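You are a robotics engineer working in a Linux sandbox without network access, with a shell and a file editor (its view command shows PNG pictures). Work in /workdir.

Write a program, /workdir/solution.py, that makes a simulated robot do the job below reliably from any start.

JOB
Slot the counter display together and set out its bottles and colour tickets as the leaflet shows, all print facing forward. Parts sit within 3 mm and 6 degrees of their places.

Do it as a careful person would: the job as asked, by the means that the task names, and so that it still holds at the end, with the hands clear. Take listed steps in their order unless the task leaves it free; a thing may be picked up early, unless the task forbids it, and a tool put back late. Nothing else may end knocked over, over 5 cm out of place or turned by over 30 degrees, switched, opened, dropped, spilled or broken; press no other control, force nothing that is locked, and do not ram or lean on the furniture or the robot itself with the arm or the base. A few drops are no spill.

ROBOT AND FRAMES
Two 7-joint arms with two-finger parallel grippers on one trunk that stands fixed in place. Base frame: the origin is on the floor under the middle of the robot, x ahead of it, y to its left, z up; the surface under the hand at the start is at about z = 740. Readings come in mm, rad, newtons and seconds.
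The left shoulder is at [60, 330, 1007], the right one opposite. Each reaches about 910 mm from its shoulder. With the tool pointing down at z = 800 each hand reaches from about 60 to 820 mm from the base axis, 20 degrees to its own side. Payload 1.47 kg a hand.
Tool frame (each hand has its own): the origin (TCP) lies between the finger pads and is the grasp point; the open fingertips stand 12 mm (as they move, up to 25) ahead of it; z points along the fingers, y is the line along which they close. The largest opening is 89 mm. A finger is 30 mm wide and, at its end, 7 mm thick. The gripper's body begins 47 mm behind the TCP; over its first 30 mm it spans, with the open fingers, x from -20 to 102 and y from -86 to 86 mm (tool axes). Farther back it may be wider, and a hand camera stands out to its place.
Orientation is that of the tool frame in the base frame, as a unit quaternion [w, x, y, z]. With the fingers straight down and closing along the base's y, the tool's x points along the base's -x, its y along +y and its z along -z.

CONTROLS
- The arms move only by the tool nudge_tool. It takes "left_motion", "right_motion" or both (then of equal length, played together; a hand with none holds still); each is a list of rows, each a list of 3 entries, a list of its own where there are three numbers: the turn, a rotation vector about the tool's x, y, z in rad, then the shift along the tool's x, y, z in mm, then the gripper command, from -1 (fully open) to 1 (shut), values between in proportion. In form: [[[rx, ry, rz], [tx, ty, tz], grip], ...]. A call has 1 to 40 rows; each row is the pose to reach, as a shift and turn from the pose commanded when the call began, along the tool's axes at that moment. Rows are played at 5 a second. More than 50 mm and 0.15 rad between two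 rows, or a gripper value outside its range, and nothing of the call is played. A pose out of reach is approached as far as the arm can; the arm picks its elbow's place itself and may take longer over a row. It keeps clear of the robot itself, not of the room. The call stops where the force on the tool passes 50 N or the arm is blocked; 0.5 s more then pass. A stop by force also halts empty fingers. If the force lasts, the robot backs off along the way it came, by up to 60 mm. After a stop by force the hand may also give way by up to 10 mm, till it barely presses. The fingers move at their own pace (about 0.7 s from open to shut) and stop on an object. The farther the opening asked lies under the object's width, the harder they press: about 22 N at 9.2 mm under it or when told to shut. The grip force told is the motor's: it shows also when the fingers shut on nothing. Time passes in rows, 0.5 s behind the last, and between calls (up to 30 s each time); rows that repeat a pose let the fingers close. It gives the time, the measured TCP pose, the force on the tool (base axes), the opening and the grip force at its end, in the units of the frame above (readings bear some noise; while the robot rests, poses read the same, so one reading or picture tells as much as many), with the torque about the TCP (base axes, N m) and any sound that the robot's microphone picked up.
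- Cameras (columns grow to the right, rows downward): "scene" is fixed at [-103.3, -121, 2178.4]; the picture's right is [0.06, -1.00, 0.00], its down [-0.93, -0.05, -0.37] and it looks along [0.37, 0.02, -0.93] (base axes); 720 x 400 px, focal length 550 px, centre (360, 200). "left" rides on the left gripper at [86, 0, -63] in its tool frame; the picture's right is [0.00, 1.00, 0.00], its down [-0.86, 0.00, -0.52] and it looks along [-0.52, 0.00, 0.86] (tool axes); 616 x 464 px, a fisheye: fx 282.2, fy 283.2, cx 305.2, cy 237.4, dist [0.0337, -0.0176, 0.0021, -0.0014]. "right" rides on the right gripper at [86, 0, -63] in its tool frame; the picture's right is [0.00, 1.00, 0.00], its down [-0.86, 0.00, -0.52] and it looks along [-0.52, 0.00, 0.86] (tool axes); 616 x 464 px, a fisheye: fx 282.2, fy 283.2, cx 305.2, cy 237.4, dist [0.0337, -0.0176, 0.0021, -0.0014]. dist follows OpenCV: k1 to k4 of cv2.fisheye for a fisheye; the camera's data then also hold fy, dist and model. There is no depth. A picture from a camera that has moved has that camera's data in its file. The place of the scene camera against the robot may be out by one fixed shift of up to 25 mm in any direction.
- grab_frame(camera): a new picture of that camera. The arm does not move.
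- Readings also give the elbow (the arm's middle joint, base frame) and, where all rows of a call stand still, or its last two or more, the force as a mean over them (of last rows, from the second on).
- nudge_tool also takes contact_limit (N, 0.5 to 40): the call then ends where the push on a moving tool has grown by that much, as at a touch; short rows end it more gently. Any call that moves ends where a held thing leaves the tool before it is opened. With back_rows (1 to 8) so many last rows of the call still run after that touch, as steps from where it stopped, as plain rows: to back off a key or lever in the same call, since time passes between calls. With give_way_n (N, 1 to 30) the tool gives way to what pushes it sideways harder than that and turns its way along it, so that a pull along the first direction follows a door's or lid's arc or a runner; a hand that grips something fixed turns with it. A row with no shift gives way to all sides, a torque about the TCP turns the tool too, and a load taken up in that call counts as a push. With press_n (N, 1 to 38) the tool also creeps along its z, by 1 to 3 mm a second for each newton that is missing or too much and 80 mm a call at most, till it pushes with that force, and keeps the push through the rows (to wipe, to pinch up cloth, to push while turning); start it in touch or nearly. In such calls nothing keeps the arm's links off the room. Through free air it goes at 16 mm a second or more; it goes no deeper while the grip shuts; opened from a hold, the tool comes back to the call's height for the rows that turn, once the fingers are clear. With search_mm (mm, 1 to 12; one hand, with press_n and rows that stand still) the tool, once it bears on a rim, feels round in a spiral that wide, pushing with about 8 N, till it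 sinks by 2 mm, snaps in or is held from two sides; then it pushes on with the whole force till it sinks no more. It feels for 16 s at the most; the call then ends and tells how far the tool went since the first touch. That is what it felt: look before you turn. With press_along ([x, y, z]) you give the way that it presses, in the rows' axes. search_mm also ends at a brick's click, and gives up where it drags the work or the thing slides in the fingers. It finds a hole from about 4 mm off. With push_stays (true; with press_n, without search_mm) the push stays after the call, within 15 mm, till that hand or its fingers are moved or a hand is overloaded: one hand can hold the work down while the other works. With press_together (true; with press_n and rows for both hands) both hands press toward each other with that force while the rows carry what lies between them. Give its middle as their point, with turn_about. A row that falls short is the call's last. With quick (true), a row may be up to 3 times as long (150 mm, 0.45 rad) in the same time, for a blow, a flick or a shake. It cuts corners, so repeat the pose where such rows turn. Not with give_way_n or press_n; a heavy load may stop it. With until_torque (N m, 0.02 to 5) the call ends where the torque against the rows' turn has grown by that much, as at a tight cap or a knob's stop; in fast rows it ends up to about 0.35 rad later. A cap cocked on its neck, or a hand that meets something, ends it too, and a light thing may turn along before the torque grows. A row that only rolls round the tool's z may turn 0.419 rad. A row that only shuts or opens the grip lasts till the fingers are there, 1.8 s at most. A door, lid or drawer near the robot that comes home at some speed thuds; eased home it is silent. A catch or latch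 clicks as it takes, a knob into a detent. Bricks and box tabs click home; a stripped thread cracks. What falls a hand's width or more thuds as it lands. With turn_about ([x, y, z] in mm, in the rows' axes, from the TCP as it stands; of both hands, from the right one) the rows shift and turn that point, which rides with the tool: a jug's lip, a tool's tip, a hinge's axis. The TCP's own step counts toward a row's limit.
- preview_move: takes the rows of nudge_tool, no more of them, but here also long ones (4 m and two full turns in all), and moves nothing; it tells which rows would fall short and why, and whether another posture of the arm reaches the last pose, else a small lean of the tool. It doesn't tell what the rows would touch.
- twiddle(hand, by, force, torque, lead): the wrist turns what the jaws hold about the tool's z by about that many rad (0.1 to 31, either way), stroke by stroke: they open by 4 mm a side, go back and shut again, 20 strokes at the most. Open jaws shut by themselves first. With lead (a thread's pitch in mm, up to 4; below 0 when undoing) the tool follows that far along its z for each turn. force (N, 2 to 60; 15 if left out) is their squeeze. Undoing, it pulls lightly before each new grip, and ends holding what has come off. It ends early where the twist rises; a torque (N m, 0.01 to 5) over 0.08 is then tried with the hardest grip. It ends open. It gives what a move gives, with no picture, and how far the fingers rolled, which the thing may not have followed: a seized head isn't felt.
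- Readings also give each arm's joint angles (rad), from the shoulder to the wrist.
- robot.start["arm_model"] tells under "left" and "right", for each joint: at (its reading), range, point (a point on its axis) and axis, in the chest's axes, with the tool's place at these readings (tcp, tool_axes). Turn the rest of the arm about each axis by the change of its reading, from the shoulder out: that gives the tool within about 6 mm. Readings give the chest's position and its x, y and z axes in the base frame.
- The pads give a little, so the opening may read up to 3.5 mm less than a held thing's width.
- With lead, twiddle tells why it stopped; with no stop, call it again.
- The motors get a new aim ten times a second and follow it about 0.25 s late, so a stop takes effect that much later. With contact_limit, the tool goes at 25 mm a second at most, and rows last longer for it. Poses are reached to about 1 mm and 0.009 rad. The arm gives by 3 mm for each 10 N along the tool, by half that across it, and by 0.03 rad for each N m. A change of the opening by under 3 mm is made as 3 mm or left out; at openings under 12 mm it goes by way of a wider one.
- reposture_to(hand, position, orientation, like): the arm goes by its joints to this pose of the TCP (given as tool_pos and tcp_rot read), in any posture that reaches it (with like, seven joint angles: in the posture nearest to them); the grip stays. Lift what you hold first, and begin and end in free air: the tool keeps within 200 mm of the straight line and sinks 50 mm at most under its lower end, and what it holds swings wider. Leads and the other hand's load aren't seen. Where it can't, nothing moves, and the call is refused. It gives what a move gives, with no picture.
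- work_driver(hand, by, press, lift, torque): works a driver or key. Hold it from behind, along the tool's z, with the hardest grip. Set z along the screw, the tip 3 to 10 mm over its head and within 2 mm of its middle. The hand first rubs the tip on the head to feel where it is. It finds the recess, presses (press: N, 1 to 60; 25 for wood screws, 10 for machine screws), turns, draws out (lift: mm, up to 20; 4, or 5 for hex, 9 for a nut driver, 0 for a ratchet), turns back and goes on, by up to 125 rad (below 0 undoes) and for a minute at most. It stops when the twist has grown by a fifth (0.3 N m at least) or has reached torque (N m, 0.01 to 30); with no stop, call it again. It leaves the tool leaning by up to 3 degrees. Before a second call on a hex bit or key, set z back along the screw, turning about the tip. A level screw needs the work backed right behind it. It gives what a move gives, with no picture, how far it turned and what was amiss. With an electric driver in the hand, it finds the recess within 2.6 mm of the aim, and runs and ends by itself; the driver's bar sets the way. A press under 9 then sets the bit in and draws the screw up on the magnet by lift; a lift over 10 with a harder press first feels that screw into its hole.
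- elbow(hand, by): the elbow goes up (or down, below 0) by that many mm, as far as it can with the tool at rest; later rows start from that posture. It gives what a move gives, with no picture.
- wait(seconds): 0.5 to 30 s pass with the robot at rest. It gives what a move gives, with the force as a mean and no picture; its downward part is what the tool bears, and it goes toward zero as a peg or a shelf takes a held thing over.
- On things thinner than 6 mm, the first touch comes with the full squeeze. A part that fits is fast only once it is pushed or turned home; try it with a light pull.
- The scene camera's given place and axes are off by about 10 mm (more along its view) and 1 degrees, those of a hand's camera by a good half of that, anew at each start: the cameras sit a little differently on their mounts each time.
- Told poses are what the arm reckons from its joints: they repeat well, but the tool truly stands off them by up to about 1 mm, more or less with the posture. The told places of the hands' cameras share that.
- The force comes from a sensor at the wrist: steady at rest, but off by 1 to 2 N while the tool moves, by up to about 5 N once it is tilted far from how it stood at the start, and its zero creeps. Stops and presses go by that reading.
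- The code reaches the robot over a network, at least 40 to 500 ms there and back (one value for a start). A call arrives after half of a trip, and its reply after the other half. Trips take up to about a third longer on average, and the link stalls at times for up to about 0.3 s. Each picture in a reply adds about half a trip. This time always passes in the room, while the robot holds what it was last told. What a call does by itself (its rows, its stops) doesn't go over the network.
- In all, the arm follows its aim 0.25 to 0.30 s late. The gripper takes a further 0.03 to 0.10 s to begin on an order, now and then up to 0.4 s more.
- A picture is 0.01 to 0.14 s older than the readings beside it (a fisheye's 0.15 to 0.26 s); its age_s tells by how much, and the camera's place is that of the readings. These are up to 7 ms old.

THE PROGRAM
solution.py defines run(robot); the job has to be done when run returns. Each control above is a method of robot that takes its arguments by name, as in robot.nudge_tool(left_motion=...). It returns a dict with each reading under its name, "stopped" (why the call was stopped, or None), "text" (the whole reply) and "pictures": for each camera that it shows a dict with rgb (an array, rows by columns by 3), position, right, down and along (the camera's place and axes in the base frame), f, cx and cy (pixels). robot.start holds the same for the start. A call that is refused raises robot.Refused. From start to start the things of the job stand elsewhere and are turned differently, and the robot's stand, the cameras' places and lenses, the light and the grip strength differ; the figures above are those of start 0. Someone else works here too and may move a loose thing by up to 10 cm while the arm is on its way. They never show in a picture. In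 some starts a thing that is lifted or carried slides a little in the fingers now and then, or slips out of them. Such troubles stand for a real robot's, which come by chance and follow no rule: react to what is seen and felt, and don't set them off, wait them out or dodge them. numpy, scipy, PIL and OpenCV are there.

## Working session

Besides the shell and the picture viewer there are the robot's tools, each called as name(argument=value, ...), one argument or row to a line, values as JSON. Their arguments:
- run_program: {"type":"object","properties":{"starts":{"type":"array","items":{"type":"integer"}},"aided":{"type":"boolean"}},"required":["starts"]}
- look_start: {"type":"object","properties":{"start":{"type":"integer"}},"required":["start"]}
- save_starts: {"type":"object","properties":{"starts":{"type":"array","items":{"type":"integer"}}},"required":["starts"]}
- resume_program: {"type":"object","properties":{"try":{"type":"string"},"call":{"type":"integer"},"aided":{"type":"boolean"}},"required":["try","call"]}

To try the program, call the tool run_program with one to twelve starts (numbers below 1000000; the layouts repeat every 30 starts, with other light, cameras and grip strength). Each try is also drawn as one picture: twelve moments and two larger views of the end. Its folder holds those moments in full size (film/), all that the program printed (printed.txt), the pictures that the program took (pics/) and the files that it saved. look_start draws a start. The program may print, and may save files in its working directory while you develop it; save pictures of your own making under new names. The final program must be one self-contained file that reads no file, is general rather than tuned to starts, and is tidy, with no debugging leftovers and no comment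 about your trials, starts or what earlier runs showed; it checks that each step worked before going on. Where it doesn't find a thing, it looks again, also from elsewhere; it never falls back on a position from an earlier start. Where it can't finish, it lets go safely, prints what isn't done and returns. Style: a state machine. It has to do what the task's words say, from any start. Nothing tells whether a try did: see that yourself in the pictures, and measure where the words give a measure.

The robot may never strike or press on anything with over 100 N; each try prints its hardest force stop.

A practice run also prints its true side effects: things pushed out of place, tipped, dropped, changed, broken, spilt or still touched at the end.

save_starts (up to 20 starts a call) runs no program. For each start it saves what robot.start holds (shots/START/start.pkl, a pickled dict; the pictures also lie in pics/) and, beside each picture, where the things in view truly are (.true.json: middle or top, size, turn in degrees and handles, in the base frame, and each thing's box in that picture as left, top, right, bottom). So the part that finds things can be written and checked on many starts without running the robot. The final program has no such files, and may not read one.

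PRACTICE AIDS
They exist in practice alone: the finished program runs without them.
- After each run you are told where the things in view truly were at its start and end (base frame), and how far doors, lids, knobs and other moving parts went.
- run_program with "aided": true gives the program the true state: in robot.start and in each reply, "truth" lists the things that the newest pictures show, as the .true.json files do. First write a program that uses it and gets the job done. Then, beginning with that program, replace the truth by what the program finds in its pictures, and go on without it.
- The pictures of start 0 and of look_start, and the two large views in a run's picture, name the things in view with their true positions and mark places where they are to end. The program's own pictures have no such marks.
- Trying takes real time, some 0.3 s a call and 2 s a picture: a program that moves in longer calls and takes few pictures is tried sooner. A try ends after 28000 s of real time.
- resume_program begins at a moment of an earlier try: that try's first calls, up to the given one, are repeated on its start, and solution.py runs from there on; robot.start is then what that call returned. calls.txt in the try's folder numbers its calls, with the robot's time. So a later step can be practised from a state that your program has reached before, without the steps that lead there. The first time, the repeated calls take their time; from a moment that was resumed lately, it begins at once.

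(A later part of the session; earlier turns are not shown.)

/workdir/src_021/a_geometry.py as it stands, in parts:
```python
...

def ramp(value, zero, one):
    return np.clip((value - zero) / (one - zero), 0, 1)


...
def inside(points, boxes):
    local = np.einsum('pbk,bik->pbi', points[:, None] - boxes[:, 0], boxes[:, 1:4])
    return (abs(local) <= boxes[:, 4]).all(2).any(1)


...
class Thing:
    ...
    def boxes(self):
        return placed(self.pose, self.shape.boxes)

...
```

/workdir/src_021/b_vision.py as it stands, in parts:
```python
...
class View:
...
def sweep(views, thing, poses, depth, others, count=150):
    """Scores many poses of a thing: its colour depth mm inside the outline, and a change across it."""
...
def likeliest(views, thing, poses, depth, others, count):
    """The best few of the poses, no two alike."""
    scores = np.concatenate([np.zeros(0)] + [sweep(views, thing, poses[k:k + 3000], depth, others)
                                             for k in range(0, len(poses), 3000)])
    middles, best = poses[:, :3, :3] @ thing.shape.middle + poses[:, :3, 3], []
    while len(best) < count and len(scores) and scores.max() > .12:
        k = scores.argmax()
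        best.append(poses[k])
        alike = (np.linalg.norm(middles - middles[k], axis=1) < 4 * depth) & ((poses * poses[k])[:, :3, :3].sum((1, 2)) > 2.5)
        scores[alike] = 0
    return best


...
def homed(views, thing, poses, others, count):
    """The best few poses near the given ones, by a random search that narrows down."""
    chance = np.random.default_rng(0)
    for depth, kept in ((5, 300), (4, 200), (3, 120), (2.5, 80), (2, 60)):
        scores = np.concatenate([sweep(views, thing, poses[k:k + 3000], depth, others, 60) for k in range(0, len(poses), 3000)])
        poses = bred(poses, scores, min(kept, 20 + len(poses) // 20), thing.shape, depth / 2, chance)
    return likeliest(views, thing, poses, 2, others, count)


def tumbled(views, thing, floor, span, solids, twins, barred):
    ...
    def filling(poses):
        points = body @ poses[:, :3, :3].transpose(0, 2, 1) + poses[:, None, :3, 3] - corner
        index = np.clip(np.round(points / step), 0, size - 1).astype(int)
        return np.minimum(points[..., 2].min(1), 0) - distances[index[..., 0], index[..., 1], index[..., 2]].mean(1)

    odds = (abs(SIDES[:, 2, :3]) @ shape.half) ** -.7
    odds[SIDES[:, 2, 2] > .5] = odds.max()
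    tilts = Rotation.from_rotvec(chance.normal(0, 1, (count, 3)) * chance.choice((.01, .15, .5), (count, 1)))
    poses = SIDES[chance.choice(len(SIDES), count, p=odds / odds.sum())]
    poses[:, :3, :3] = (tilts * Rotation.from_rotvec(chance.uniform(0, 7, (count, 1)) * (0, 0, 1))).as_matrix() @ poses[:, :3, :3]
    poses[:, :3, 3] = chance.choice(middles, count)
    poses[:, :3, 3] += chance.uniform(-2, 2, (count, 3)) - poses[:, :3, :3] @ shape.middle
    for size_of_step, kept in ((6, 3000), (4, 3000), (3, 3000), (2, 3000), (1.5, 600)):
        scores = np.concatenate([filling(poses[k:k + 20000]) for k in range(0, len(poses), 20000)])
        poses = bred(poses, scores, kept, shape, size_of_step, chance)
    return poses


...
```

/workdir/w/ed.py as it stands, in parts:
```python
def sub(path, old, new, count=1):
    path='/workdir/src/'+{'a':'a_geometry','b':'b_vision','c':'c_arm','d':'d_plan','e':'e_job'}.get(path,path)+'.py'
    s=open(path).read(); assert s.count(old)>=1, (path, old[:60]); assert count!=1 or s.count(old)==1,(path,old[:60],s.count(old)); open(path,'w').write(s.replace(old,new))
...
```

```bash
cd /workdir; ls runs | tail -15; ls runs/021_start123 | head -50; tail -30 runs/021_start123/log.txt; tail -5 runs/021_start123/calls.txt; cat runs/021_start123/printed.txt | tail; cat src/dev.py w/h2.py w/h_live.py w/mk.sh
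```

```text
020_start109
020_start110
020_start111
021_start112
021_start113
021_start114
021_start115
021_start116
021_start117
021_start118
021_start119
021_start120
021_start121
021_start122
021_start123
calls.log
calls.txt
f001_survey.pkl
f002_hover.pkl
f003_held.pkl
f004_held.pkl
f005_inspect.pkl
f006_hover.pkl
f007_held.pkl
f008_held.pkl
f009_inspect.pkl
f010_hover.pkl
f011_held.pkl
f012_held.pkl
f013_inspect.pkl
f014_hover.pkl
f015_held.pkl
f016_held.pkl
f017_inspect.pkl
f018_hover.pkl
f019_held.pkl
f020_held.pkl
f021_inspect.pkl
f022_hover.pkl
f023_held.pkl
f024_held.pkl
f025_inspect.pkl
f026_hover.pkl
f027_held.pkl
f028_held.pkl
f029_inspect.pkl
f030_hover.pkl
f031_held.pkl
f032_held.pkl
f033_inspect.pkl
f034_hover.pkl
f035_held.pkl
f036_held.pkl
f037_inspect.pkl
f038_hover.pkl
f039_stock.pkl
f040_hover.pkl
f041_held.pkl
f042_inspect.pkl
f043_hover.pkl
f044_stock.pkl
film
film.png
log.txt
pics
 862 #426 f36 held 1 0.84 moved [ 0.2  0.2 -0. ] [ 0.   0.3 -0. ] err [ 0.7  0.8 -0.1] tilt 0 l:1.0 r:0.4
 870 #433 f37 inspect 2 0.89 moved [ 0.4  0.1 -0.1] [ 0.   0.1 -0.1] [31.8 -0.5 69.9] r[ 0.   0.1 -0. ] err [0.3 0.6 0.1] tilt 0 l:0.7 r:0.4
 870 #433 misfit 0.62 0.12
 870 #433 == approach tall amber bottle real 1694
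 876 #434 plan tall amber bottle 2 4.4 right [ -7.  -7. 137.] -135 -150 26.4  lean 42 0
 886 #438 f38 hover 1 0.68 moved [-0.2 -0.  -0.3] [-0.1  0.1  0. ] [  73.6 -438.4  -17.7] r[-0.1 -0.1  0. ] err [ 1.2  1.  -0.4] tilt 0
 894 #442 closed 26.4 26.4 [-0.1, 0.0, 0.9]
 897 #444 NOTE harness drop tall amber bottle 7 51 [  73. -438.  117.]
 899 #445 SOUND heard: thud
 901 #446 TROUBLE the tall amber bottle left the fingers
 901 #446 == recover tall amber bottle real 1727
 908 #449 == search tall amber bottle real 1733
 941 #462 found tall amber bottle [0.18, 0.3, 0.12, 0.08, 0.59, 0.62, 0.34, 0.17, -0.52] [ -19.8 -503.8   -9.3] r[ 51.   78.9 -51.2] err [ 1.   1.5 -1.4] tilt 91
 941 #462 == approach tall blue bottle real 1772
 941 #462 plan tall blue bottle 0 0.6 left [ -4.   4. 137.] 135 135 26.4  lean 22 0
 956 #465 f40 hover 1 0.78 moved [-0.1  0.3 -0.5] [0.2 0.2 0. ] [  24.  -276.9  -17.6] r[ 0.  -0.2  0. ] err [ 0.5  1.2 -0. ] tilt 0
 964 #469 closed 26.4 26.4 [0.6, 0.0, 0.3]
 978 #477 f41 held 2 0.66 moved [0.6 0.2 1.3] [0.3 0.1 0. ] err [-0.1  0.3  1.7] tilt 1
 990 #484   low -2.5 [0. 0. 0.] MET [ 0.2 -0.   1.5] [ 5.  1. -4.]
 998 #491 f42 inspect 2 0.75 moved [ 0.4 -0.2  0.8] [ 0.1 -0.   0. ] [32.1 25.4 74.4] r[ 0.1 -0.   0. ] err [0.6 0.4 0.2] tilt 0
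 998 #491 misfit 0.95 0.09
 998 #491 == approach tall white bottle real 1851
1005 #493 plan tall white bottle 0 0.8 left [ -3.   1. 136.] 165 165 26.4  lean 12 0
1012 #497 f43 hover 1 0.82 moved [-0.6 -0.1  0.6] [ 0.3 -0.1  0. ] [ -73.1 -309.2  -17.8] r[ 0.1 -0.2  0. ] err [ 0.3  0.8 -0.1] tilt 0
1020 #501 closed 26.4 26.4 [0.8, 0.0, 0.3]
1023 #503 NOTE harness drop tall white bottle 7 19 [ -64. -281.  107.]
1025 #504 SOUND heard: thud
1027 #505 TROUBLE the tall white bottle left the fingers
1027 #505 == recover tall white bottle real 1888
1034 #507 == search tall white bottle real 1893
530 1089.9 s nudge_tool
531 1094.1 s nudge_tool
532 1096.2 s nudge_tool
533 1097.5 s wait
534 1097.7 s grab_frame


import pickle, time
class Dev:
    def __init__(s):
        s.f=None; s.n=0; s.clock=0; s.calls=0; s.truth=[]; s.k=0; s.t0=time.time(); s.job=None; s.save=True; s.snaps={}
    def note(s,*a):
        if s.f is None: s.f=open('log.txt','w'); s.c=open('calls.log','w')
        print(f'{s.clock:4.0f} #{s.calls}',*[str(x).replace('np.float64','') for x in a],file=s.f,flush=True)
    def call(s,control,args,r):
        s.calls+=1; s.clock=r.get('clock',s.clock)
        if s.f is None: s.note('begin')
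        if r.get('truth') is not None and control=='grab_frame': s.truth=r['truth'] if not isinstance(r['truth'],dict) else r['truth'].get('things',[])
        if control=='grab_frame':
            s.n+=1; s.last_pic=r['pictures'][args['camera']]
            return
        h=args.get('hand') or ('left' if 'left_motion' in args else 'right')
        if control!='wait': print(s.calls,s.clock,control,h,len(args.get(h+'_motion',[])),args.get('contact_limit'),r[h+'_tool_pos'],r[h+'_joint angles'],r[h+'_elbow'],'F',r[h+'_wrist_force'],r[h+'_ft_torque'],r[h+'_opening'],r['stopped'],file=s.c,flush=True)
        if r['stopped'] and 'as much as was asked' not in r['stopped']: s.note('STOP',r['stopped'][:100])
        for line in r['text'].split('\n'):
            if 'sound' in line or 'thud' in line or 'click' in line: s.note('SOUND',line)
    def state(s,job,state):
        s.job=job
        if s.save and job.room is not None: s.snapshot(job,state)
        if state.__name__ in('approach','search','recover','back_off','survey','review','stop','put_back','present','receive','make_way'): s.note('==',state.__name__,job.place.thing.name if job.place else '','real',round(time.time()-s.t0))
    def snapshot(s,job,state):
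        p,g=job.place,job.grasp
        d=dict(state=state.__name__,n=s.n,k=s.k,calls=s.calls,things={t.name:{k:v for k,v in vars(t).items() if k!='shape'} for t in [job.base,*job.things]},tries=[q.tries for q in job.places],put_off=[(q.put_off,q.revived) for q in job.places],wanted=job.wanted and job.places.index(job.wanted),
               arms=[dict({k:v for k,v in vars(a).items() if k not in('link','camera','load','model','chest','shoulder')},load=a.load and a.load.name,camera=vars(a.camera)) for a in job.arms],
               place=None if p is None else job.places.index(p) if p in job.places else dict(vars(p),thing=p.thing.name,takers=()),
               grasp=g and dict(vars(g),arm=g.arm.name),job={k:v for k,v in vars(job).items() if isinstance(v,(int,float,bool,np.ndarray))})
        s.snaps[s.calls]=d
        with open('states.pkl','ab') as f: pickle.dump(d,f)
    def restore(s,job,d):
        by={t.name:t for t in [job.base,*job.things]}
        for n,v in d['things'].items(): vars(by[n]).update({k:x for k,x in v.items() if k!='last_place'})
        for q,n in zip(job.places,d['tries']): q.tries=n
        for q,n in zip(job.places,d.get('put_off',())): q.put_off,q.revived=n
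        job.wanted=job.places[d['wanted']] if d.get('wanted') is not None else job.places[d['place']] if isinstance(d['place'],int) else None
        for a,v in zip(job.arms,d['arms']):
            v=dict(v); vars(a.camera).update(v.pop('camera')); v.pop('rest',0); v['load']=by.get(v['load']); vars(a).update(v)
        p=d['place']
        if isinstance(p,int): job.place=job.places[p]
        elif p: job.place=Place(by[p['thing']],p['seat'],p['stages']); vars(job.place).update(dict(p,thing=by[p['thing']]))
        if d['grasp']: job.grasp=Grasp.__new__(Grasp); vars(job.grasp).update(dict(d['grasp'],arm=getattr(job,d['grasp']['arm'])))
        vars(job).update(d['job']); job.room=d['job'].get('room',job.base.pose); s.calls=d['calls']; return getattr(job,d['state'])
    def views(s,views):
        for k,v in enumerate(views): v.index=s.n-len(views)+k+1
    def true(s,thing):
        key={'panel':'panel','bottle':thing.name.split()[0]+' dummy','tier':thing.colour,'ticket':'ticket'}.get(thing.kind) or thing.name.split()[-1 if 'rail' in thing.name else 0]
        c=carried(thing.pose,(0,0,thing.shape.height/2)); T=[t for t in s.truth if key in t['name']]
        if not T: return ''
        t=min(T,key=lambda t:np.linalg.norm(c-t['centre'])); return f"err {(c-t['centre']).round(1)} tilt {t['tilt']}"
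    def where(s,job,thing):
        if thing.pose is None: return 'None'
        k=inverse(job.base.pose)@thing.pose
        return f"{k[:3,3].round(1)} r{np.degrees(unscrew(k)[3:]).round(1)} {s.true(thing)}"
    def found(s,job,thing,shares): s.note('found',thing.name,[float(x) for x in shares],s.where(job,thing))
    def dump(s,job,tag,views,things,extra=None):
        if not s.save: return
        s.k+=1
        d=dict(views=[dict(index=v.index,told=v.told,mount=v.camera.mount,balance=v.camera.balance,error=v.error,robot=v.robot_boxes,hand='left' if v.camera is job.left.camera else 'right') for v in views],
               poses={t.name:t.pose for t in [job.base,*job.things]},things=[t.name for t in things],extra=extra,reading={k:v for k,v in job.link.reading.items() if k not in('pictures','truth','text')})
        pickle.dump(d,open(f'f{s.k:03d}_{tag}.pkl','wb'))
    def calibrated(s,job,share,close,wide):
        s.note('cal',round(share,2),len(close),len(wide),job.base.pose[:3,3].round(2),(unscrew(job.base.pose)[3:]*1e3).round(1),*[(unscrew(a.camera.mount)*[1,1,1,1e3,1e3,1e3]).round(1) for a in job.arms],'view err',np.array([unscrew(v.error)*[1,1,1,1e3,1e3,1e3] for v in close+wide]).std(0).round(2))
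        s.dump(job,'survey',close+wide,[job.base]+[t for t in job.things if t.pose is not None])
    def fitted(s,job,tag,views,things,share,before):
        t=things[0]; s.dump(job,tag,views,things,before)
        d=unscrew(inverse(before)@t.pose)
        s.note(f'f{s.k}',tag,len(views),round(share,2),'moved',d[:3].round(1),np.degrees(d[3:]).round(1),s.where(job,t) if tag!='held' else s.true(t),*[f'{o.name[0]}:{np.degrees(unscrew(o.pose)[3]):.1f}' for o in things[1:] if o.kind=='panel'])
    def plan(s,job,g,goal,grasps):
        t=job.place.thing; s.note('plan',t.name,grasps.index(g),round(g.cost,1),g.arm.name,g.grip[:3,3].round(),round(heading(g.taking(t))),g.spin is not None and round(heading(g.giving(goal))),g.width,'odd'*bool(g.odd),'lean',round(apart(attitude(heading(g.grip)),g.grip)[1]),g.tilt)
    def relays(s,best):
        for c,ch in best[:1]: s.note('relay',[round(c,1) for c,_ in best],*[f"{g.arm.name[0]}({g.cost:.1f}) w{g.width:.0f} {g.grip[:3,3].round()} z{g.grip[:3,2].round(1)};" for g in ch])
        if not best: s.note('NOTE no relay')
    def review(s,job,views):
        s.dump(job,'review',views,[t for t in job.things if t.pose is not None]); out=[]
        for t in job.things:
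            if t.pose is not None:
                p=t.pose; h,c=fit(views,{t:LOOSE/2},job.solids,(4,2.5,2))[t]; out.append(f"{t.name}:{h/max(c,1):.2f}/{c}/{job.place_of(t).misfit(job.base)[0]:.1f}"); t.pose=p
        s.note(f'review f{s.k}',*out)
    def lowered(s,job,height,offset,met):
        arm=job.grasp.arm; d=unscrew(inverse(job.target)@job.place.thing.pose)
        if met or height<0: s.note('  low',round(height,1),offset.round(1),'MET' if met else '',job.stand().round(1),(d[3:]*1e3).round())
    def finish(s,job):
        s.note('END',[t.name for t in job.things if not t.done],'troubles',job.troubles,'pics',s.n,'real',round(time.time()-s.t0))
DEV=Dev(); np.set_printoptions(suppress=True,linewidth=250)
RESUME=None
def resumed(robot):
    import base64,zlib
    d=pickle.loads(zlib.decompress(base64.b64decode(RESUME)))
    robot.start.setdefault('arm_model',d['arm_model']); robot.start['pictures']={h:{'rgb':np.random.randint(150,170,(40,40,3))} for h in('left','right')}
    job=Job(robot); first=DEV.restore(job,d); return job,first
def setup(job,rng):
    early=rng.random()<.55
    odds={'panel':.35,'strip':.6,'tier':.6} if early else {'bottle':.4,'ticket':.65}
    DEV.note('NOTE profile','early' if early else 'late')
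    harness(job,lambda j:rng.random()<odds.get(j.place.thing.kind,0)*(.3 if j.place.thing is j.header else 1),rng)
    choose=job.choose
    def limited():
        if early and all(t.done or t.given_up and job.place_of(t).revived for t in job.things[:8]) or DEV.clock>4200: return job.stop
        return choose()
    limited.__name__='choose'; job.choose=limited; job.review=job.stop

# ---- practice harness: lets a carried part fall, to practise the recovery
def harness(job, wanted, rng):
    carry=job.carry
    def dropping():
        arm,place=job.grasp.arm,job.place
        if job.grasp.spin is None or place.thing.astray or not place.final or place.thing.name in SEEN: return carry()
        SEEN.append(place.thing.name)
        if not wanted(job): return carry()
        target=place.goal(job.base)@turn('z',job.grasp.spin); arm.sag=SAG
        hover=perch(arm,target@arm.grip,place.depth+18+SAG,job.obstacles(),None,9)
        legs=hover is not None and arm.route(hover,job.surroundings(arm),arm.read('opening'))
        if not legs:
            job.go_home(job.other(arm))
            legs=hover is not None and arm.route(hover,job.surroundings(arm),arm.read('opening'))
        if not legs: return carry()
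        poses=[p for l in legs for p in l]; k=min(len(poses)-1,int(rng.integers(2,8)) if rng.random()<.6 else int(rng.uniform(.3,1)*len(poses))); j=max(0,k-4)
        if j: arm.follow([poses[:j]],job.surroundings(arm))
        here=arm.pose; rows=[unscrew(inverse(here)@p) for p in (poses+[poses[-1]]*3)[j:k+2]]
        DEV.note('NOTE harness drop',place.thing.name,k,len(poses),carried(inverse(job.room)@poses[k]@inverse(arm.grip),(0,0,0)).round())
        job.link.call('nudge_tool',**{arm.name+'_motion':[[r[3:].tolist(),r[:3].tolist(),float(1-2*(arm.width+16)/89) if j+n>=k else 1.] for n,r in enumerate(rows)]})
        arm.asked_axes=arm.pose[:3,:3]; place.thing.pose=arm.pose@inverse(arm.grip); arm.set_fingers(0)
        raise Trouble('harness: nothing fell')
    dropping.__name__='carry'; job.carry=dropping
SEEN=[]
def run(robot):
    job=Job(robot); rng=np.random.default_rng(int(abs(sum(robot.start['left_tool_pos']))*10))
    setup(job,rng)
    job.run(job.raise_arms)
cd /workdir; python src/build.py; cat w/h_live.py w/$1 >> solution.py; python -m py_compile solution.py && echo built
```

```bash
cd /workdir; tail -32 runs/021_start123/calls.txt | tr '\n' ';'; ls -la --time-style=full-iso runs/021_start123/f04* runs/021_start123/*.txt runs/021_start123/*.log; cat w/t6.py w/off.py; free -m
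```

```text
503 1023.2 s nudge_tool;504 1025.3 s nudge_tool;505 1027.3 s nudge_tool;506 1029.2 s nudge_tool;507 1033.7 s nudge_tool;508 1038.3 s nudge_tool;509 1041.7 s nudge_tool;510 1042.9 s wait;511 1043.1 s grab_frame;512 1046.3 s nudge_tool;513 1051.0 s nudge_tool;514 1055.4 s nudge_tool;515 1059.0 s nudge_tool;516 1061.8 s nudge_tool;517 1063.0 s wait;518 1063.3 s grab_frame;519 1065.1 s reposture_to;520 1069.6 s nudge_tool;521 1070.8 s reposture_to;522 1072.0 s nudge_tool;523 1075.0 s nudge_tool;524 1076.2 s wait;525 1076.5 s grab_frame;526 1082.2 s nudge_tool;527 1083.9 s nudge_tool;528 1085.1 s wait;529 1085.3 s grab_frame;530 1089.9 s nudge_tool;531 1094.1 s nudge_tool;532 1096.2 s nudge_tool;533 1097.5 s wait;534 1097.7 s grab_frame;-rw-r--r-- 1 agent agent 67857 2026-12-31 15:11:34.652434619 +0000 runs/021_start123/calls.log
-rw-r--r-- 1 agent agent 11723 1970-01-01 00:00:00.000000000 +0000 runs/021_start123/calls.txt
-rw-r--r-- 1 agent agent 10927 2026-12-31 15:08:47.259313133 +0000 runs/021_start123/f040_hover.pkl
-rw-r--r-- 1 agent agent 16680 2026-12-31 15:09:20.897757728 +0000 runs/021_start123/f041_held.pkl
-rw-r--r-- 1 agent agent 16680 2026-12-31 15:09:53.140556266 +0000 runs/021_start123/f042_inspect.pkl
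-rw-r--r-- 1 agent agent 10927 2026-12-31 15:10:06.493421330 +0000 runs/021_start123/f043_hover.pkl
-rw-r--r-- 1 agent agent 32986 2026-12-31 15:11:36.901266932 +0000 runs/021_start123/f044_stock.pkl
-rw-r--r-- 1 agent agent 11077 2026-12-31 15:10:35.059352588 +0000 runs/021_start123/log.txt
-rw-r--r-- 1 agent agent     0 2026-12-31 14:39:00.468363195 +0000 runs/021_start123/printed.txt
# python t6.py run dump name span : locate a missing thing offline from a stock dump
from off import *
import time,resume
np.set_printoptions(suppress=True,linewidth=200)
for a in sys.argv[1:]:
    run,k,*rest=a.split(':'); J,V,T,d=load(run,int(k)); t=T[0]
    st=[s for s in resume.states(rd(run)) if s['k']<int(k) and s['state']=='search'][-1]
    t.last_pose=st['things'][t.name]['last_pose']; J.room=st['job']['room']
    notes=[]; S.DEV.note=lambda *a:notes.append(' '.join(str(x) for x in a)); t0=time.time()
    J.locate(t,V,.55,int(rest[0]) if rest else 130)
    print(a,len(V),*[n for n in notes if not n.startswith('print')],round(time.time()-t0),'s',flush=True)
    if t.pose is not None:
        def crop(v):
            c=focus(v,t,25); return upright(v,overlay(v,[t],J.solids,400/(int(c[2])-int(c[0])),c))
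        sheet([crop(v) for v in V],'/tmp/t6_%s.png'%k,cols=3)
"""offline helpers: S = solution namespace; pics(run); load(run, fNNN); overlay"""
import sys,glob,json,pickle,os,types,numpy as np,cv2
sys.path.insert(0,'/workdir/src'); import build
S=types.ModuleType('S'); exec(compile(build.source(True),'/workdir/solution.py','exec'),S.__dict__)
S.DEV.note=lambda *a: print(*a) if S.DEV.loud else None
S.DEV.loud=True; S.DEV.save=False
def rd(run):
    if os.path.isdir(str(run)): return run
    g=sorted(glob.glob(f'/workdir/runs/{run}*')) if '_' not in run else sorted(glob.glob('/workdir/runs/%s*start%s'%tuple(run.split('_'))))
    return g[0]
def pic(path):
    j=json.load(open(path[:-4]+'.json')); j=j.get('camera',j) if isinstance(j.get('camera'),dict) else j
    p={k:(np.array(v) if isinstance(v,list) else v) for k,v in j.items()}
    p['rgb']=cv2.imread(path)[...,::-1].copy(); p['hand']=path.split('_')[-1][:-4]; return p
def picfiles(run): return [None]+[f for f in sorted(glob.glob(rd(run)+'/pics/*.png'),key=lambda f:int(os.path.basename(f).split('_')[0])) if not os.path.basename(f).startswith('000')]
class Fake:
    class Refused(Exception): pass
    def __init__(s,i=0): s.start=pickle.load(open(f'/workdir/shots/{i}/start.pkl','rb'))
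def job(i=0): return S.Job(Fake(i))
def load(run,k):
    d=pickle.load(open(glob.glob(rd(run)+f'/f{k:03d}_*.pkl')[0],'rb')); J=job(); F=picfiles(run); V=[]
    J.link.reading={**J.link.reading,**d['reading']}
    for t in [J.base,*J.things]: t.pose=d['poses'][t.name]
    for v in d['views']:
        cam=getattr(J,v['hand']).camera; cam.mount=v['mount']; cam.balance=v['balance']
        p=pic(F[v['index']]); assert np.linalg.norm(p['position']-v['told'][:3,3])<.5,(p['position'],v['told'])
        w=S.View(p,cam,v['robot']); w.told=v['told']; w.error=v['error']; w.index=v['index']; w.raw=p['rgb']; V.append(w)
    J.room=J.base.pose; J.by={t.name:t for t in [J.base,*J.things]}
    return J,V,[J.by[n] for n in d['things']],d
def overlay(v,things,solids,scale=2,crop=None,reach=2,edges=True,raw=False):
    img=np.clip(v.rgb*215,0,255).astype(np.uint8) if not raw else v.raw
    x0=y0=0
    if crop is not None:
        x0,y0,x1,y1=[int(c) for c in crop]; pad=cv2.copyMakeBorder(img,400,400,400,400,0); img=pad[y0+400:y1+400,x0+400:x1+400]
    img=cv2.resize(img,None,fx=scale,fy=scale,interpolation=cv2.INTER_CUBIC)
    def P(p): return tuple(int(round(c*16)) for c in (p-[x0,y0]+.5)*scale-.5)
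    for t in things:
        if t.pose is None: continue
        o=solids(t); w,pts,n=S.visible(v,t,o)
        if not len(w): continue
        _,local,_,seen,across,trust=S.trace(v,t,o,reach)
        px=v.project(S.carried(t.pose,local)); good=abs(((seen-px)*across).sum(1))<1.1
        for p in v.project(pts):
            ok=len(px) and (np.linalg.norm(px[good]-p,axis=1)<.01).any()
            cv2.circle(img,P(p),int(16*(1 if scale<3 else 1.5)),(0,200,0) if ok else (255,0,0),-1,cv2.LINE_AA,4)
    return img
def focus(v,t,margin=25,size=None):
    p=v.project(S.carried(t.pose,t.shape.points.astype(float))); p=np.clip(p,0,[616,464]); c=(p.min(0)+p.max(0))/2; h=(size or (p.max(0)-p.min(0)).max()/2+margin)
    return [*(c-h),*(c+h)]
def upright(v,img):
    a=v.pose[:3,:3].T@[0,0,1]; b=v.pose[:3,:3].T@[1,0,0]
    d=a[:2] if np.hypot(*a[:2])>.35 else b[:2]
    k=int(round(np.degrees(np.arctan2(d[0],-d[1]))/90))%4
    return np.ascontiguousarray(np.rot90(img,k))
def sheet(imgs,path='/workdir/w/a.png',cols=2):
    h=max(i.shape[0] for i in imgs); w=max(i.shape[1] for i in imgs); cols=min(cols,len(imgs)); rows=-(-len(imgs)//cols)
    out=np.zeros((rows*h,cols*w,3),np.uint8)
    for k,i in enumerate(imgs): out[k//cols*h:k//cols*h+i.shape[0],k%cols*w:k%cols*w+i.shape[1]]=i
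    cv2.imwrite(path,out[...,::-1])
if __name__=='__main__':
    # off.py run f1 f2 ... : zoomed overlays of the first thing in each dump
    run=sys.argv[1]; imgs=[]; size=int(os.environ.get('SZ',520))
    for k in sys.argv[2:]:
        J,V,T,d=load(run,int(k))
        for v in V:
            if os.environ.get('FULL'): imgs.append(upright(v,overlay(v,T,J.solids,size/616))); continue
            c=focus(v,T[0]); imgs.append(upright(v,overlay(v,T,J.solids,size/(int(c[2])-int(c[0])),c)))
    sheet(imgs,cols=int(os.environ.get('COLS',3)))
               total        used        free      shared  buff/cache   available
Mem:            3984         283        3770          13         108        3700
Swap:              0           0           0
```

```bash
cd /workdir/w; /usr/bin/time -v timeout 400 python t6.py 021_123:44 2>&1 | egrep -v "^\s+(Average|Major|Minor|Swaps|File|Socket|Signals|Page|Vol|Invol|Exit|Percent|System)"; for s in 112 113 114 115 116 117 118 119 120 121 122 123; do stat -c "$s %y" ../runs/021_start$s/log.txt; done
```

```text
bash: line 489: /usr/bin/time: No such file or directory
112 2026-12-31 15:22:50.359467911 +0000
113 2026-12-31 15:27:22.580469265 +0000
114 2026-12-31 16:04:52.081182814 +0000
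115 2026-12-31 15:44:31.120506857 +0000
116 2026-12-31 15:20:12.476486781 +0000
117 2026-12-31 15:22:37.360458840 +0000
118 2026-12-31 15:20:52.836455020 +0000
119 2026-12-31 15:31:34.148478459 +0000
120 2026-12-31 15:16:12.456444772 +0000
121 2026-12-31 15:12:23.508436405 +0000
122 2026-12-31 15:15:57.224444216 +0000
123 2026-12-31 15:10:35.059352588 +0000
```

```bash
cd /workdir/w; cat > mem.py <<'E'
import sys,resource,runpy,atexit
atexit.register(lambda:print('peak MB',resource.getrusage(resource.RUSAGE_SELF).ru_maxrss//1024))
sys.argv=sys.argv[1:]; runpy.run_path(sys.argv[0],run_name='__main__')
E
timeout 400 python mem.py t6.py 021_123:44 2>&1 | tail; timeout 400 python mem.py t6.py 021_123:44:260 2>&1 | tail
```

```text
021_123:44 5 found tall white bottle [0.76, 0.25, 0.34, 0.41, -0.71] [ -71.2 -306.   -17.6] r[-0.1 -0.1  0. ]  24 s
peak MB 2770
```

```bash
cd /workdir/w; cat ed.py; cat > e.py <<'E'
from ed import *
sub('a','''    local = np.einsum('pbk,bik->pbi', points[:, None] - boxes[:, 0], boxes[:, 1:4])
    return (abs(local) <= boxes[:, 4]).all(2).any(1)
''','''    if len(points) > 2000:
        return np.concatenate([inside(some, boxes) for some in batches(points, 2000)])
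    return (abs((points - boxes[:, :1]) @ boxes[:, 1:4].transpose(0, 2, 1)) <= boxes[:, 4:]).all(2).any(0)
''')
sub('a','''def ramp(value''','''def batches(items, size):
    return [items[k:k + size] for k in range(0, len(items), size)]


def ramp(value''')
sub('b','''    scores = np.concatenate([np.zeros(0)] + [sweep(views, thing, poses[k:k + 3000], depth, others)
                                             for k in range(0, len(poses), 3000)])
''','''    scores = np.concatenate([np.zeros(0)] + [sweep(views, thing, some, depth, others) for some in batches(poses, 3000)])
''')
sub('b','''sweep(views, thing, poses[k:k + 3000], depth, others, 60) for k in range(0, len(poses), 3000)])''','''sweep(views, thing, some, depth, others, 60) for some in batches(poses, 3000)])''')
sub('b','''filling(poses[k:k + 20000]) for k in range(0, len(poses), 20000)])''','''filling(some) for some in batches(poses, 10000)])''')
E
python e.py; timeout 400 python mem.py t6.py 021_123:44 2>&1 | tail; timeout 400 python mem.py t6.py 021_123:44:260 2>&1 | tail
```

```text
def sub(path, old, new, count=1):
    path='/workdir/src/'+{'a':'a_geometry','b':'b_vision','c':'c_arm','d':'d_plan','e':'e_job'}.get(path,path)+'.py'
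    s=open(path).read(); assert s.count(old)>=1, (path, old[:60]); assert count!=1 or s.count(old)==1,(path,old[:60],s.count(old)); open(path,'w').write(s.replace(old,new))
def between(path,a,b,new):
    path='/workdir/src/'+{'a':'a_geometry','b':'b_vision','c':'c_arm','d':'d_plan','e':'e_job'}.get(path,path)+'.py'
    s=open(path).read(); i=s.index(a); j=s.index(b,i); open(path,'w').write(s[:i]+new+s[j:])
021_123:44 5 found tall white bottle [0.76, 0.25, 0.34, 0.41, -0.71] [ -71.2 -306.   -17.6] r[-0.1 -0.1  0. ]  19 s
peak MB 265
021_123:44:260 5 found tall white bottle [0.76, 0.25, 0.34, 0.41, 0.06] [ -71.2 -306.   -17.6] r[-0.1 -0.1  0. ]  25 s
peak MB 467
```

```bash
cd /workdir/w; cat t7.py; python t7.py 021_123 44; cd ..; for s in 115 119; do echo == $s; bash w/lg.sh 021_$s | grep -v "== search" | cut -c1-220; done
```

```text
from off import *
imgs=[]
for k in sys.argv[2:]:
    J,V,T,d=load(sys.argv[1],int(k))
    imgs+=[upright(v,cv2.resize(v.raw,None,fx=float(os.environ.get('F',.75)),fy=float(os.environ.get('F',.75)),interpolation=cv2.INTER_AREA)) for v in V]
sheet(imgs,cols=int(os.environ.get('COLS',3)))
== 115
   0 #0 NOTE profile early
 134 #68 found tall black bottle [0.16, 0.14, 0.18, 0.76, 0.76, 0.35, 0.52] [   9.  -453.9   -7.5] r[ 70.9  70.4 -68.5] err [ 1.  -1.7 -2.6] tilt 90
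 275 #124 NOTE harness drop right side panel 4 8 [  15. -191.   56.]
 279 #126 TROUBLE the right side panel left the fingers
 358 #158 found right side panel [-0.74] [  18.6 -217.    -3.8] r[94.8 -2.9 -3.2] err [ 1.3 -1.  -1.8] tilt 95
 358 #158 NOTE gone tall blue bottle 52 379
 615 #261 f13 inspect 2 0.86 right side panel mv [ 1.7  1.1 -1.7] [ 0.7 -0.7  0.2] [  10.7 -110.9  -13.7] r[ 0.7 -0.7  0.2] err [ 2.3 -0.2 -2.9] tilt 0
 643 #273 NOTE harness drop middle rail 14 19 [-15.  58. 124.]
 648 #275 TROUBLE the middle rail left the fingers
 715 #308 found middle rail [0.83] [-11.9  -0.4   7.4] r[ 4.3 -0.2 -0.9] err [  1.6 -17.9  -3.8] tilt 5
 720 #311 f16 hover 1 0.86 middle rail mv [-0.1  0.3  0. ] [-0.  -0.5  0.1] [-12.   -0.1   7.5] r[ 4.2 -0.7 -0.8] err [  1.3 -17.6  -3.8] tilt 5
 776 #340 f17 held 2 0.67 middle rail mv [1.2 0.3 1.9] [ 0.6 -0.2 -0.4] err [  0.7 -17.4  -1.1] tilt 1 l:1.0 r:0.4
 827 #369 TROUBLE the middle rail does not go in
     [middle rail: 10 contacts]
 865 #390 f18 held 2 0.62 middle rail mv [0.2 3.3 0.8] [4.7 0.  0.1] err [  1.5 -16.1  -1.5] tilt 5 l:0.6 r:0.3
 914 #419 TROUBLE the middle rail does not go in
     [middle rail: 13 contacts]
 919 #422 == put_back middle rail real 1813
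 941 #432 f19 held 2 0.49 middle rail mv [ 0.   0.  -0.1] [ 0.4 -0.3 -0.7] err [  0.5 -14.9  -4.1] tilt 9
 965 #446 f20 held 1 0.57 middle rail mv [ 0.8 -0.1  0.4] [-0.2 -0.   0.3] err [  1.6 -15.7  -3.7] tilt 5
 974 #453 f21 inspect 2 0.84 middle rail mv [1.7 1.6 0.5] [ 0.1 -1.9  1.1] [-10.3   1.5   8.1] r[ 4.3 -2.7  0.2] err [  1.4 -14.   -3.2] tilt 5
 974 #453 misfit 2.03 1.88 middle rail
1003 #469 NOTE harness drop rear rail 17 22 [ 31.  58. 163.]
1007 #471 TROUBLE the rear rail left the fingers
1059 #496 found rear rail [-0.78] [30.7 16.2 47.6] r[22.8 -0.2 -1.4] err [ 1.  -0.3 -0.9] tilt 23
1160 #545 f27 held 1 0.86 header sign mv [ 0.6 -0.1  0.2] [-0.1  0.  -0.2] err [ 3.2 -0.1 -0.6] tilt 0
1366 #661 f37 hover 1 0.92 middle rail mv [-1.2  0.  -0. ] [ 0.1  2.6 -0.2] [-11.5   1.5   8. ] r[ 4.4 -0.1  0.1] err [  0.9 -15.1  -3.3] tilt 5
1403 #680 f38 held 2 0.69 middle rail mv [ 0.9 14.4  2.1] [ 0.2 -0.4  0. ] err [ 0.8 -0.5 -0.5] tilt 0 l:0.2 r:0.4
1430 #698 f40 inspect 2 0.85 middle rail mv [ 0.1  0.3 -1.6] [ 0.4  0.  -0.1] [-11.   -0.1   0.4] r[ 0.4  0.  -0.1] err [ 0.5 -0.5 -2.8] tilt 0 l:0.5 r:0.1
1542 #751 NOTE harness drop cream tier 15 17 [-51.  31.  94.]
1546 #753 TROUBLE the cream tier left the fingers
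1599 #777 found cream tier [-0.81] [-53.1  60.5  46.8] r[  14.     0.  -178.3] err [ 1.5 -0.8 -2.5] tilt 9
1802 #872 NOTE back off gold tier
1876 #906 NOTE back off gold tier
1946 #935 NOTE back off gold tier
2020 #965 NOTE back off gold tier
2097 #996 NOTE back off gold tier
2174 #1027 NOTE back off gold tier
2243 #1056 NOTE back off gold tier
2315 #1085 NOTE back off gold tier
2392 #1116 NOTE back off gold tier
2462 #1145 NOTE back off gold tier
2530 #1174 NOTE back off gold tier
2606 #1205 NOTE back off gold tier
2671 #1230 END ['gold tier', 'tall amber bottle', 'tall blue bottle', 'tall white bottle', 'tall black bottle', 'small amber bottle', 'small blue bottle', 'small white bottle'
== 119
   0 #0 NOTE profile early
 232 #123 f3 held 2 0.76 left side panel mv [ 2.5 -0.6 -7.6] [-0.3 -2.2 -0.1] err [-0.5  0.1  0. ] tilt 2
 340 #188 NOTE harness drop middle rail 11 19 [-16. 144. 115.]
 344 #190 TROUBLE the middle rail left the fingers
 396 #216 found middle rail [0.42, -0.88] [-16.7 160.5  18.5] r[   0.5  -27.4 -177.3] err [-0.1  0.5 -0.2] tilt 17
 465 #247 NOTE harness drop rear rail 18 22 [ 33.  29. 165.]
 468 #249 TROUBLE the rear rail left the fingers
 532 #279 found rear rail [0.21, -0.8] [23.5 22.  42. ] r[-118.   -25.7  120.8] err [-0.6 -0.5  0.3] tilt 92
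 589 #300 NOTE no grasp front sign
 610 #307 f16 hover 1 0.78 middle rail mv [ 1.5 -0.1  0.1] [0.2 0.1 0.2] [-18.2 160.6  18.5] r[   0.5  -27.7 -177.1] err [-0.7 -3.4 -0.1] tilt 17
 704 #371 f18 held 1 0.75 middle rail mv [ 1.  -0.   0.7] [ 0.7  0.1 -1. ] err [ 2.   0.5 -4. ] tilt 4 l:0.8 r:1.1
 734 #382 f20 hover 1 0.25 rear rail mv [-0.8  1.6 -1.5] [ 0.4 -0.   0.3] [25.2 20.4 42.2] r[-118.3  -24.9  120.4] err [-5.   9.   2.4] tilt 91
 786 #414 f21 held 3 0.81 rear rail mv [-1.4  0.2 -0.1] [0.2 0.9 0.4] err [ 7.6  0.4 -7.4] tilt 61 l:0.3 r:-0.1
 876 #462 f22 held 2 0.73 rear rail mv [-0.2  9.  -7. ] [-4.1 -0.2 -0.1] err [ 0.7  0.5 -0.7] tilt 175 l:0.5 r:0.1
 876 #462 == put_back rear rail real 1704
1031 #552 f25 held 1 0.33 rear rail mv [-0.1 -0.2 -0. ] [-0.  -0.   0.1] err [ 0.1 -0.2  0.3] tilt 0 l:0.8 r:0.6
1151 #627 NOTE harness drop front sign 12 30 [ 57. 289. 196.]
1153 #628 SOUND heard: thud
1154 #629 TROUBLE the front sign left the fingers
1201 #652 found front sign [0.46, -0.77] [ 65.7 291.8   2.5] r[-0.2 92.1  0.2] err [ 0.3  0.  -0.5] tilt 90
1365 #730 STOP stopped in row 4 (right hand): the force on the tool passed its limit at 50 N (the readings are from
1365 #730 TROUBLE the right arm did not get through: stopped in row 4 (right hand): the force on the tool passed its limit at 50 N (the readings are from after the stop) (hand
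1904 #1037 END ['tall amber bottle', 'tall blue bottle', 'tall white bottle', 'tall black bottle', 'small amber bottle', 'small blue bottle', 'small white bottle', 'small blac
```

View /workdir/w/a.png

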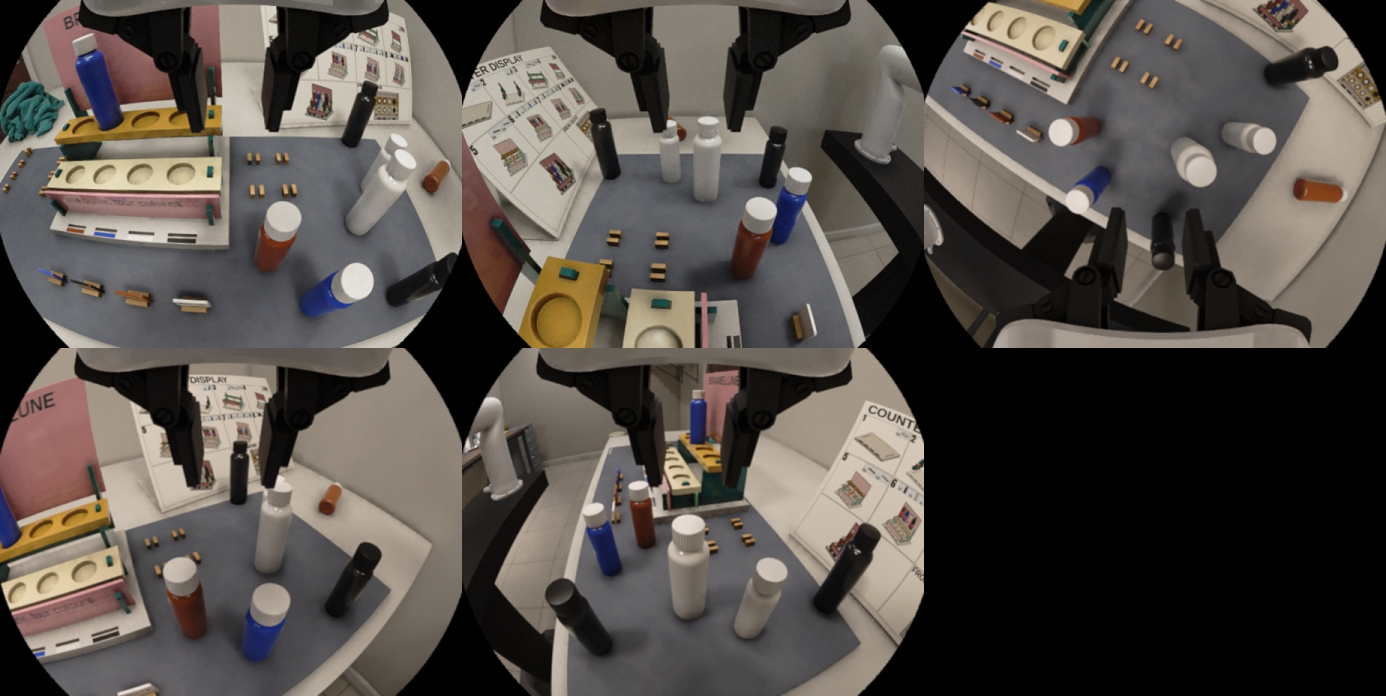

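```bash
cd /workdir; grep -n "" runs/021_start115/log.txt | awk -F: '$1>0' | grep -A14 "== approach gold" | head -48 | cut -c1-230; awk '$1>=864 && $1<=874' runs/021_start115/calls.log | cut -c1-330; echo; grep -B8 -A8 "STOP" runs/021_start119/log.txt | cut -c1-250;  awk '$1>=726 && $1<=732' runs/021_start119/calls.log | cut -c1-330
```

```text
207:1774 #856 == approach gold tier real 3053
208:1787 #865 plan gold tier 0 12.1 left [-19. -26.  30.] 90 90 12.540064205622889  lean 0 0
209:1796 #869 f52 hover 1 0.8 moved [-1.3 -0.2  0.3] [ 0.3 -0.  -0. ] [-167.9  290.3  -18.4] r[ 0.2 -0.  -0.1] err [ 0.6 -0.  -1.7] tilt 0
210:1802 #872 floor 1.220926131071792
211:1802 #872 == back_off gold tier real 3075
212:1802 #872 NOTE back off gold tier
213:1806 #874 == search gold tier real 3084
214:1858 #900 found gold tier [0.87] [-166.9  290.5  -18.9] r[ 0.2 -0.   0. ] err [ 1.6  0.2 -2.2] tilt 0
215:1858 #900 == approach gold tier real 3139
216:1858 #900 plan gold tier 0 12.5 left [-19.  26.  30.] -90 -90 12.540064205622889  lean 0 0
217:1870 #903 f54 hover 1 0.9 moved [-0.9 -0.2  0.3] [-0.2 -0.1 -0.1] [-167.8  290.3  -18.6] r[-0.  -0.1 -0.1] err [ 0.7 -0.  -1.9] tilt 0
218:1876 #906 floor 1.4876248380371635
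219:1876 #906 == back_off gold tier real 3152
220:1876 #906 NOTE back off gold tier
221:1880 #908 == search gold tier real 3158
222:1927 #929 found gold tier [0.86] [-166.9  290.5  -18.8] r[ 0.1 -0.   0. ] err [ 1.7  0.2 -2.1] tilt 0
223:1927 #929 == approach gold tier real 3208
224:1927 #929 plan gold tier 3 12.5 left [-19. -26.  30.] -90 -90 12.540064205622889  lean 0 0
225:1940 #932 f56 hover 1 0.89 moved [-0.8 -0.2  0.5] [-0.1  0.  -0.1] [-167.7  290.3  -18.3] r[ 0.  -0.  -0.1] err [ 0.8 -0.  -1.6] tilt 0
226:1946 #935 floor 1.1976096488018584
227:1946 #935 == back_off gold tier real 3225
228:1946 #935 NOTE back off gold tier
229:1949 #937 == search gold tier real 3233
230:1999 #959 found gold tier [0.87] [-166.9  290.5  -18.8] r[ 0.1 -0.1  0. ] err [ 1.7  0.2 -2.1] tilt 0
231:1999 #959 == approach gold tier real 3285
232:1999 #959 plan gold tier 3 12.6 left [-19. -26.  30.] -90 -90 12.540064205622889  lean 0 0
233:2014 #962 f58 hover 1 0.9 moved [-0.5 -0.3  0.4] [-0.1 -0.  -0.1] [-167.4  290.2  -18.4] r[-0.  -0.1 -0.1] err [ 1.2 -0.1 -1.7] tilt 0
234:2020 #965 floor 1.2815072944324584
235:2020 #965 == back_off gold tier real 3304
236:2020 #965 NOTE back off gold tier
237:2024 #967 == search gold tier real 3311
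238:2072 #988 found gold tier [0.86] [-166.9  290.5  -18.8] r[ 0.1 -0.1  0. ] err [ 1.6  0.1 -2.1] tilt 0
239:2072 #988 == approach gold tier real 3363
240:2072 #988 plan gold tier 6 13.6 left [ 19. -26.  30.] 90 -90 12.540064205622889  lean 0 0
241:2092 #993 f60 hover 1 0.78 moved [-0.9  0.   0.4] [-0.   0.  -0.1] [-167.9  290.5  -18.4] r[ 0.1 -0.1 -0.1] err [ 0.7  0.2 -1.7] tilt 0
242:2097 #996 floor 1.3649390770797254
243:2097 #996 == back_off gold tier real 3383
244:2097 #996 NOTE back off gold tier
245:2101 #998 == search gold tier real 3388
246:2146 #1019 found gold tier [0.87] [-166.9  290.5  -18.9] r[ 0.1 -0.1  0. ] err [ 1.7  0.2 -2.2] tilt 0
247:2146 #1019 == approach gold tier real 3432
248:2146 #1019 plan gold tier 6 13.8 left [ 19. -26.  30.] 90 -90 12.540064205622889  lean 0 0
249:2168 #1024 f62 hover 1 0.81 moved [-1.2 -0.3  0.4] [-0.  -0.  -0.1] [-168.   290.2  -18.5] r[ 0.1 -0.1 -0.1] err [ 0.5 -0.1 -1.8] tilt 0
250:2174 #1027 floor 1.478480516043419
251:2174 #1027 == back_off gold tier real 3451
252:2174 #1027 NOTE back off gold tier
253:2177 #1029 == search gold tier real 3455
254:2224 #1050 found gold tier [0.87] [-166.9  290.5  -18.8] r[ 0.1 -0.1 -0. ] err [ 1.6  0.2 -2.1] tilt 0
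864 1785.1 reposture_to right 0 None [325.7, -280.1, 1084.5] [0.208, -0.812, 0.002, 2.393, -0.026, 1.447, 0.251] [-112.9, -365.9, 1247.0] F [0.4, -0.9, 0.0] [0.12, 0.05, 0.02] 36.4 None
865 1787.1 nudge_tool right 2 None [324.3, -329.1, 1116.2] [0.194, -0.712, -0.115, 2.213, -0.075, 1.632, 0.098] [-88.0, -365.1, 1263.1] F [0.3, -0.9, -0.1] [0.12, 0.05, 0.0] 36.4 None
866 1791.6 nudge_tool left 17 None [470.1, 189.1, 845.9] [0.061, 0.068, 0.269, 2.346, -0.023, 0.731, 0.075] [129.1, 312.0, 1296.0] F [0.6, -0.9, 0.8] [0.15, 0.12, -0.03] 20.8 None
867 1794.8 nudge_tool left 12 None [399.1, 309.7, 826.0] [-0.007, -0.178, 0.066, 2.691, 0.031, 0.628, -1.543] [59.9, 326.9, 1305.0] F [0.6, -1.0, 1.0] [0.16, 0.11, -0.03] 20.8 None
870 1798.0 nudge_tool left 4 4 [397.3, 308.1, 807.8] [-0.007, -0.127, 0.075, 2.712, 0.016, 0.555, -1.518] [74.9, 326.1, 1303.9] F [1.0, -0.8, 0.8] [0.12, 0.17, -0.02] 20.8 None
871 1799.7 nudge_tool left 5 3 [398.0, 309.4, 788.1] [-0.009, -0.059, 0.072, 2.721, 0.007, 0.478, -1.515] [95.1, 327.1, 1302.9] F [0.9, -0.8, 0.8] [0.12, 0.13, -0.03] 20.8 None
872 1801.8 nudge_tool left 5 3 [398.6, 309.3, 777.3] [-0.01, -0.019, 0.072, 2.723, 0.002, 0.435, -1.511] [107.0, 327.2, 1301.0] F [1.0, -0.9, 2.0] [0.13, 0.11, -0.03] 20.8 stopped in row 5 (left hand): the force on the tool changed by as much as was asked; the commanded pose now lies on the row's line, as far along as the tool g
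873 1804.2 nudge_tool left 4 None [397.9, 309.0, 777.4] [-0.01, -0.023, 0.072, 2.726, 0.002, 0.431, -1.51] [106.0, 327.0, 1301.0] F [2.2, 0.1, 3.3] [0.1, 0.08, 0.0] 21.2 None
874 1806.0 nudge_tool left 5 10 [397.8, 308.3, 794.4] [-0.007, -0.082, 0.073, 2.719, 0.01, 0.501, -1.515] [88.1, 326.0, 1302.9] F [0.7, -0.5, 0.8] [0.09, 0.13, -0.04] 20.8 None

1285 #684 f34 hover 1 0.78 moved [ 0.3 -0.5 -0.2] [-0.  -0.2  0.2] [ 65.3 291.4   2.8] r[-0.1 92.2  0.3] err [-0.1 -0.3 -0.2] tilt 90
1293 #688 closed 44.0 44.0 [2.0, 0.5, 0.2]
1294 #689 == present front sign real 2305
1294 #689 relay [(3.4), (3.4), (3.6), (3.7), (3.7), (3.8), (3.8), (3.9)] l(0.0) w44 [-22.  25.  22.] z[1. 0. 0.]; r(1.0) w4 [ -0. -20.  40.] z[ 0.   0.3 -0.9];
1339 #710 f35 held 3 0.86 moved [-0.6  0.4  0.3] [ 0.2 -1.  -0.5] err [0.2 0.6 0.1] tilt 52 l:0.1 r:0.3
1339 #710 print front sign [11, None]
1339 #710 == receive front sign real 2373
1339 #710 relay [(1.3), (1.5), (1.8), (1.9), (2.2), (2.2), (2.3), (2.5)] l(0.0) w44 [-21.  24.  22.] z[ 1.  0. -0.]; r(1.0) w4 [ -0. -20.  40.] z[ 0.   0.3 -0.9];
1365 #730 STOP stopped in row 4 (right hand): the force on the tool passed its limit at 50 N (the readings are from
1365 #730 TROUBLE the right arm did not get through: stopped in row 4 (right hand): the force on the tool passed its limit at 50 N (the readings are from after the stop) (hand on the other arm); the commanded pose is now the measured one
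1365 #730 == recover front sign real 2408
1365 #730 == present front sign real 2408
1396 #751 relay [(3.3), (3.3), (3.5), (3.6), (3.6), (3.8), (3.9), (3.9), (3.9)] l(0.0) w44 [-21.  24.  22.] z[ 1.  0. -0.]; r(1.0) w4 [ -0. -20.  40.] z[ 0.   0.3 -0.9];
1428 #772 f36 held 3 0.86 moved [0.5 0.6 0.4] [ 0.  -0.5 -0.1] err [-0.4 -0.1 -0.2] tilt 52 l:0.1 r:0.3
1428 #772 print front sign [11, None]
1428 #772 == receive front sign real 2500
1428 #772 relay [(1.3), (1.4), (1.7), (1.9), (2.2), (2.2), (2.2), (2.4), (2.5)] l(0.0) w44 [-21.  24.  22.] z[ 1.  0. -0.]; r(1.0) w4 [ -0. -20.  40.] z[ 0.   0.3 -0.9];
726 1359.7 nudge_tool right 1 None [305.6, -90.1, 910.8] [0.525, -0.593, 0.438, 2.824, -0.227, 0.607, -0.321] [-58.9, -373.1, 1277.0] F [-0.5, -1.2, 0.8] [0.18, -0.03, 0.06] 18.0 None
727 1360.9 elbow right 0 None [305.4, -90.0, 911.0] [0.674, -0.564, 0.276, 2.819, -0.379, 0.632, -0.213] [-38.1, -389.9, 1281.9] F [-0.9, -1.1, 0.9] [0.15, -0.06, 0.05] 18.0 None
728 1361.8 nudge_tool right 1 None [303.2, -72.7, 907.3] [0.616, -0.459, 0.421, 2.726, -0.456, 0.709, -0.065] [-23.0, -363.0, 1291.1] F [-1.3, -0.8, 0.8] [0.13, -0.11, 0.06] 18.0 None
729 1363.0 elbow right 0 None [302.8, -72.6, 907.2] [0.949, -0.419, 0.091, 2.71, -0.648, 0.782, 0.077] [14.9, -385.0, 1296.0] F [-1.0, -0.8, 0.8] [0.13, -0.09, 0.05] 18.0 None
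730 1364.8 nudge_tool right 4 None [298.5, -31.4, 887.8] [0.974, 0.108, 0.328, 2.276, -0.77, 1.33, 0.454] [91.3, -254.0, 1292.9] F [-3.4, 0.1, 2.4] [0.12, -0.18, 0.17] 18.0 stopped in row 4 (right hand): the force on the tool passed its limit at 50 N (the readings are from after the stop) (hand on the other arm); the commanded p
731 1366.1 nudge_tool right 2 None [286.5, -32.3, 917.4] [0.986, 0.03, 0.347, 2.276, -0.724, 1.381, 0.403] [77.0, -272.0, 1298.1] F [-2.3, -0.5, 1.2] [0.15, -0.14, 0.18] 18.0 None
732 1368.8 nudge_tool right 10 None [260.9, -172.5, 990.1] [1.133, -1.042, -0.154, 2.793, -0.483, 1.26, -0.791] [-29.0, -539.1, 1199.0] F [-0.5, -0.8, 0.6] [0.13, -0.03, 0.02] 18.0 None
```

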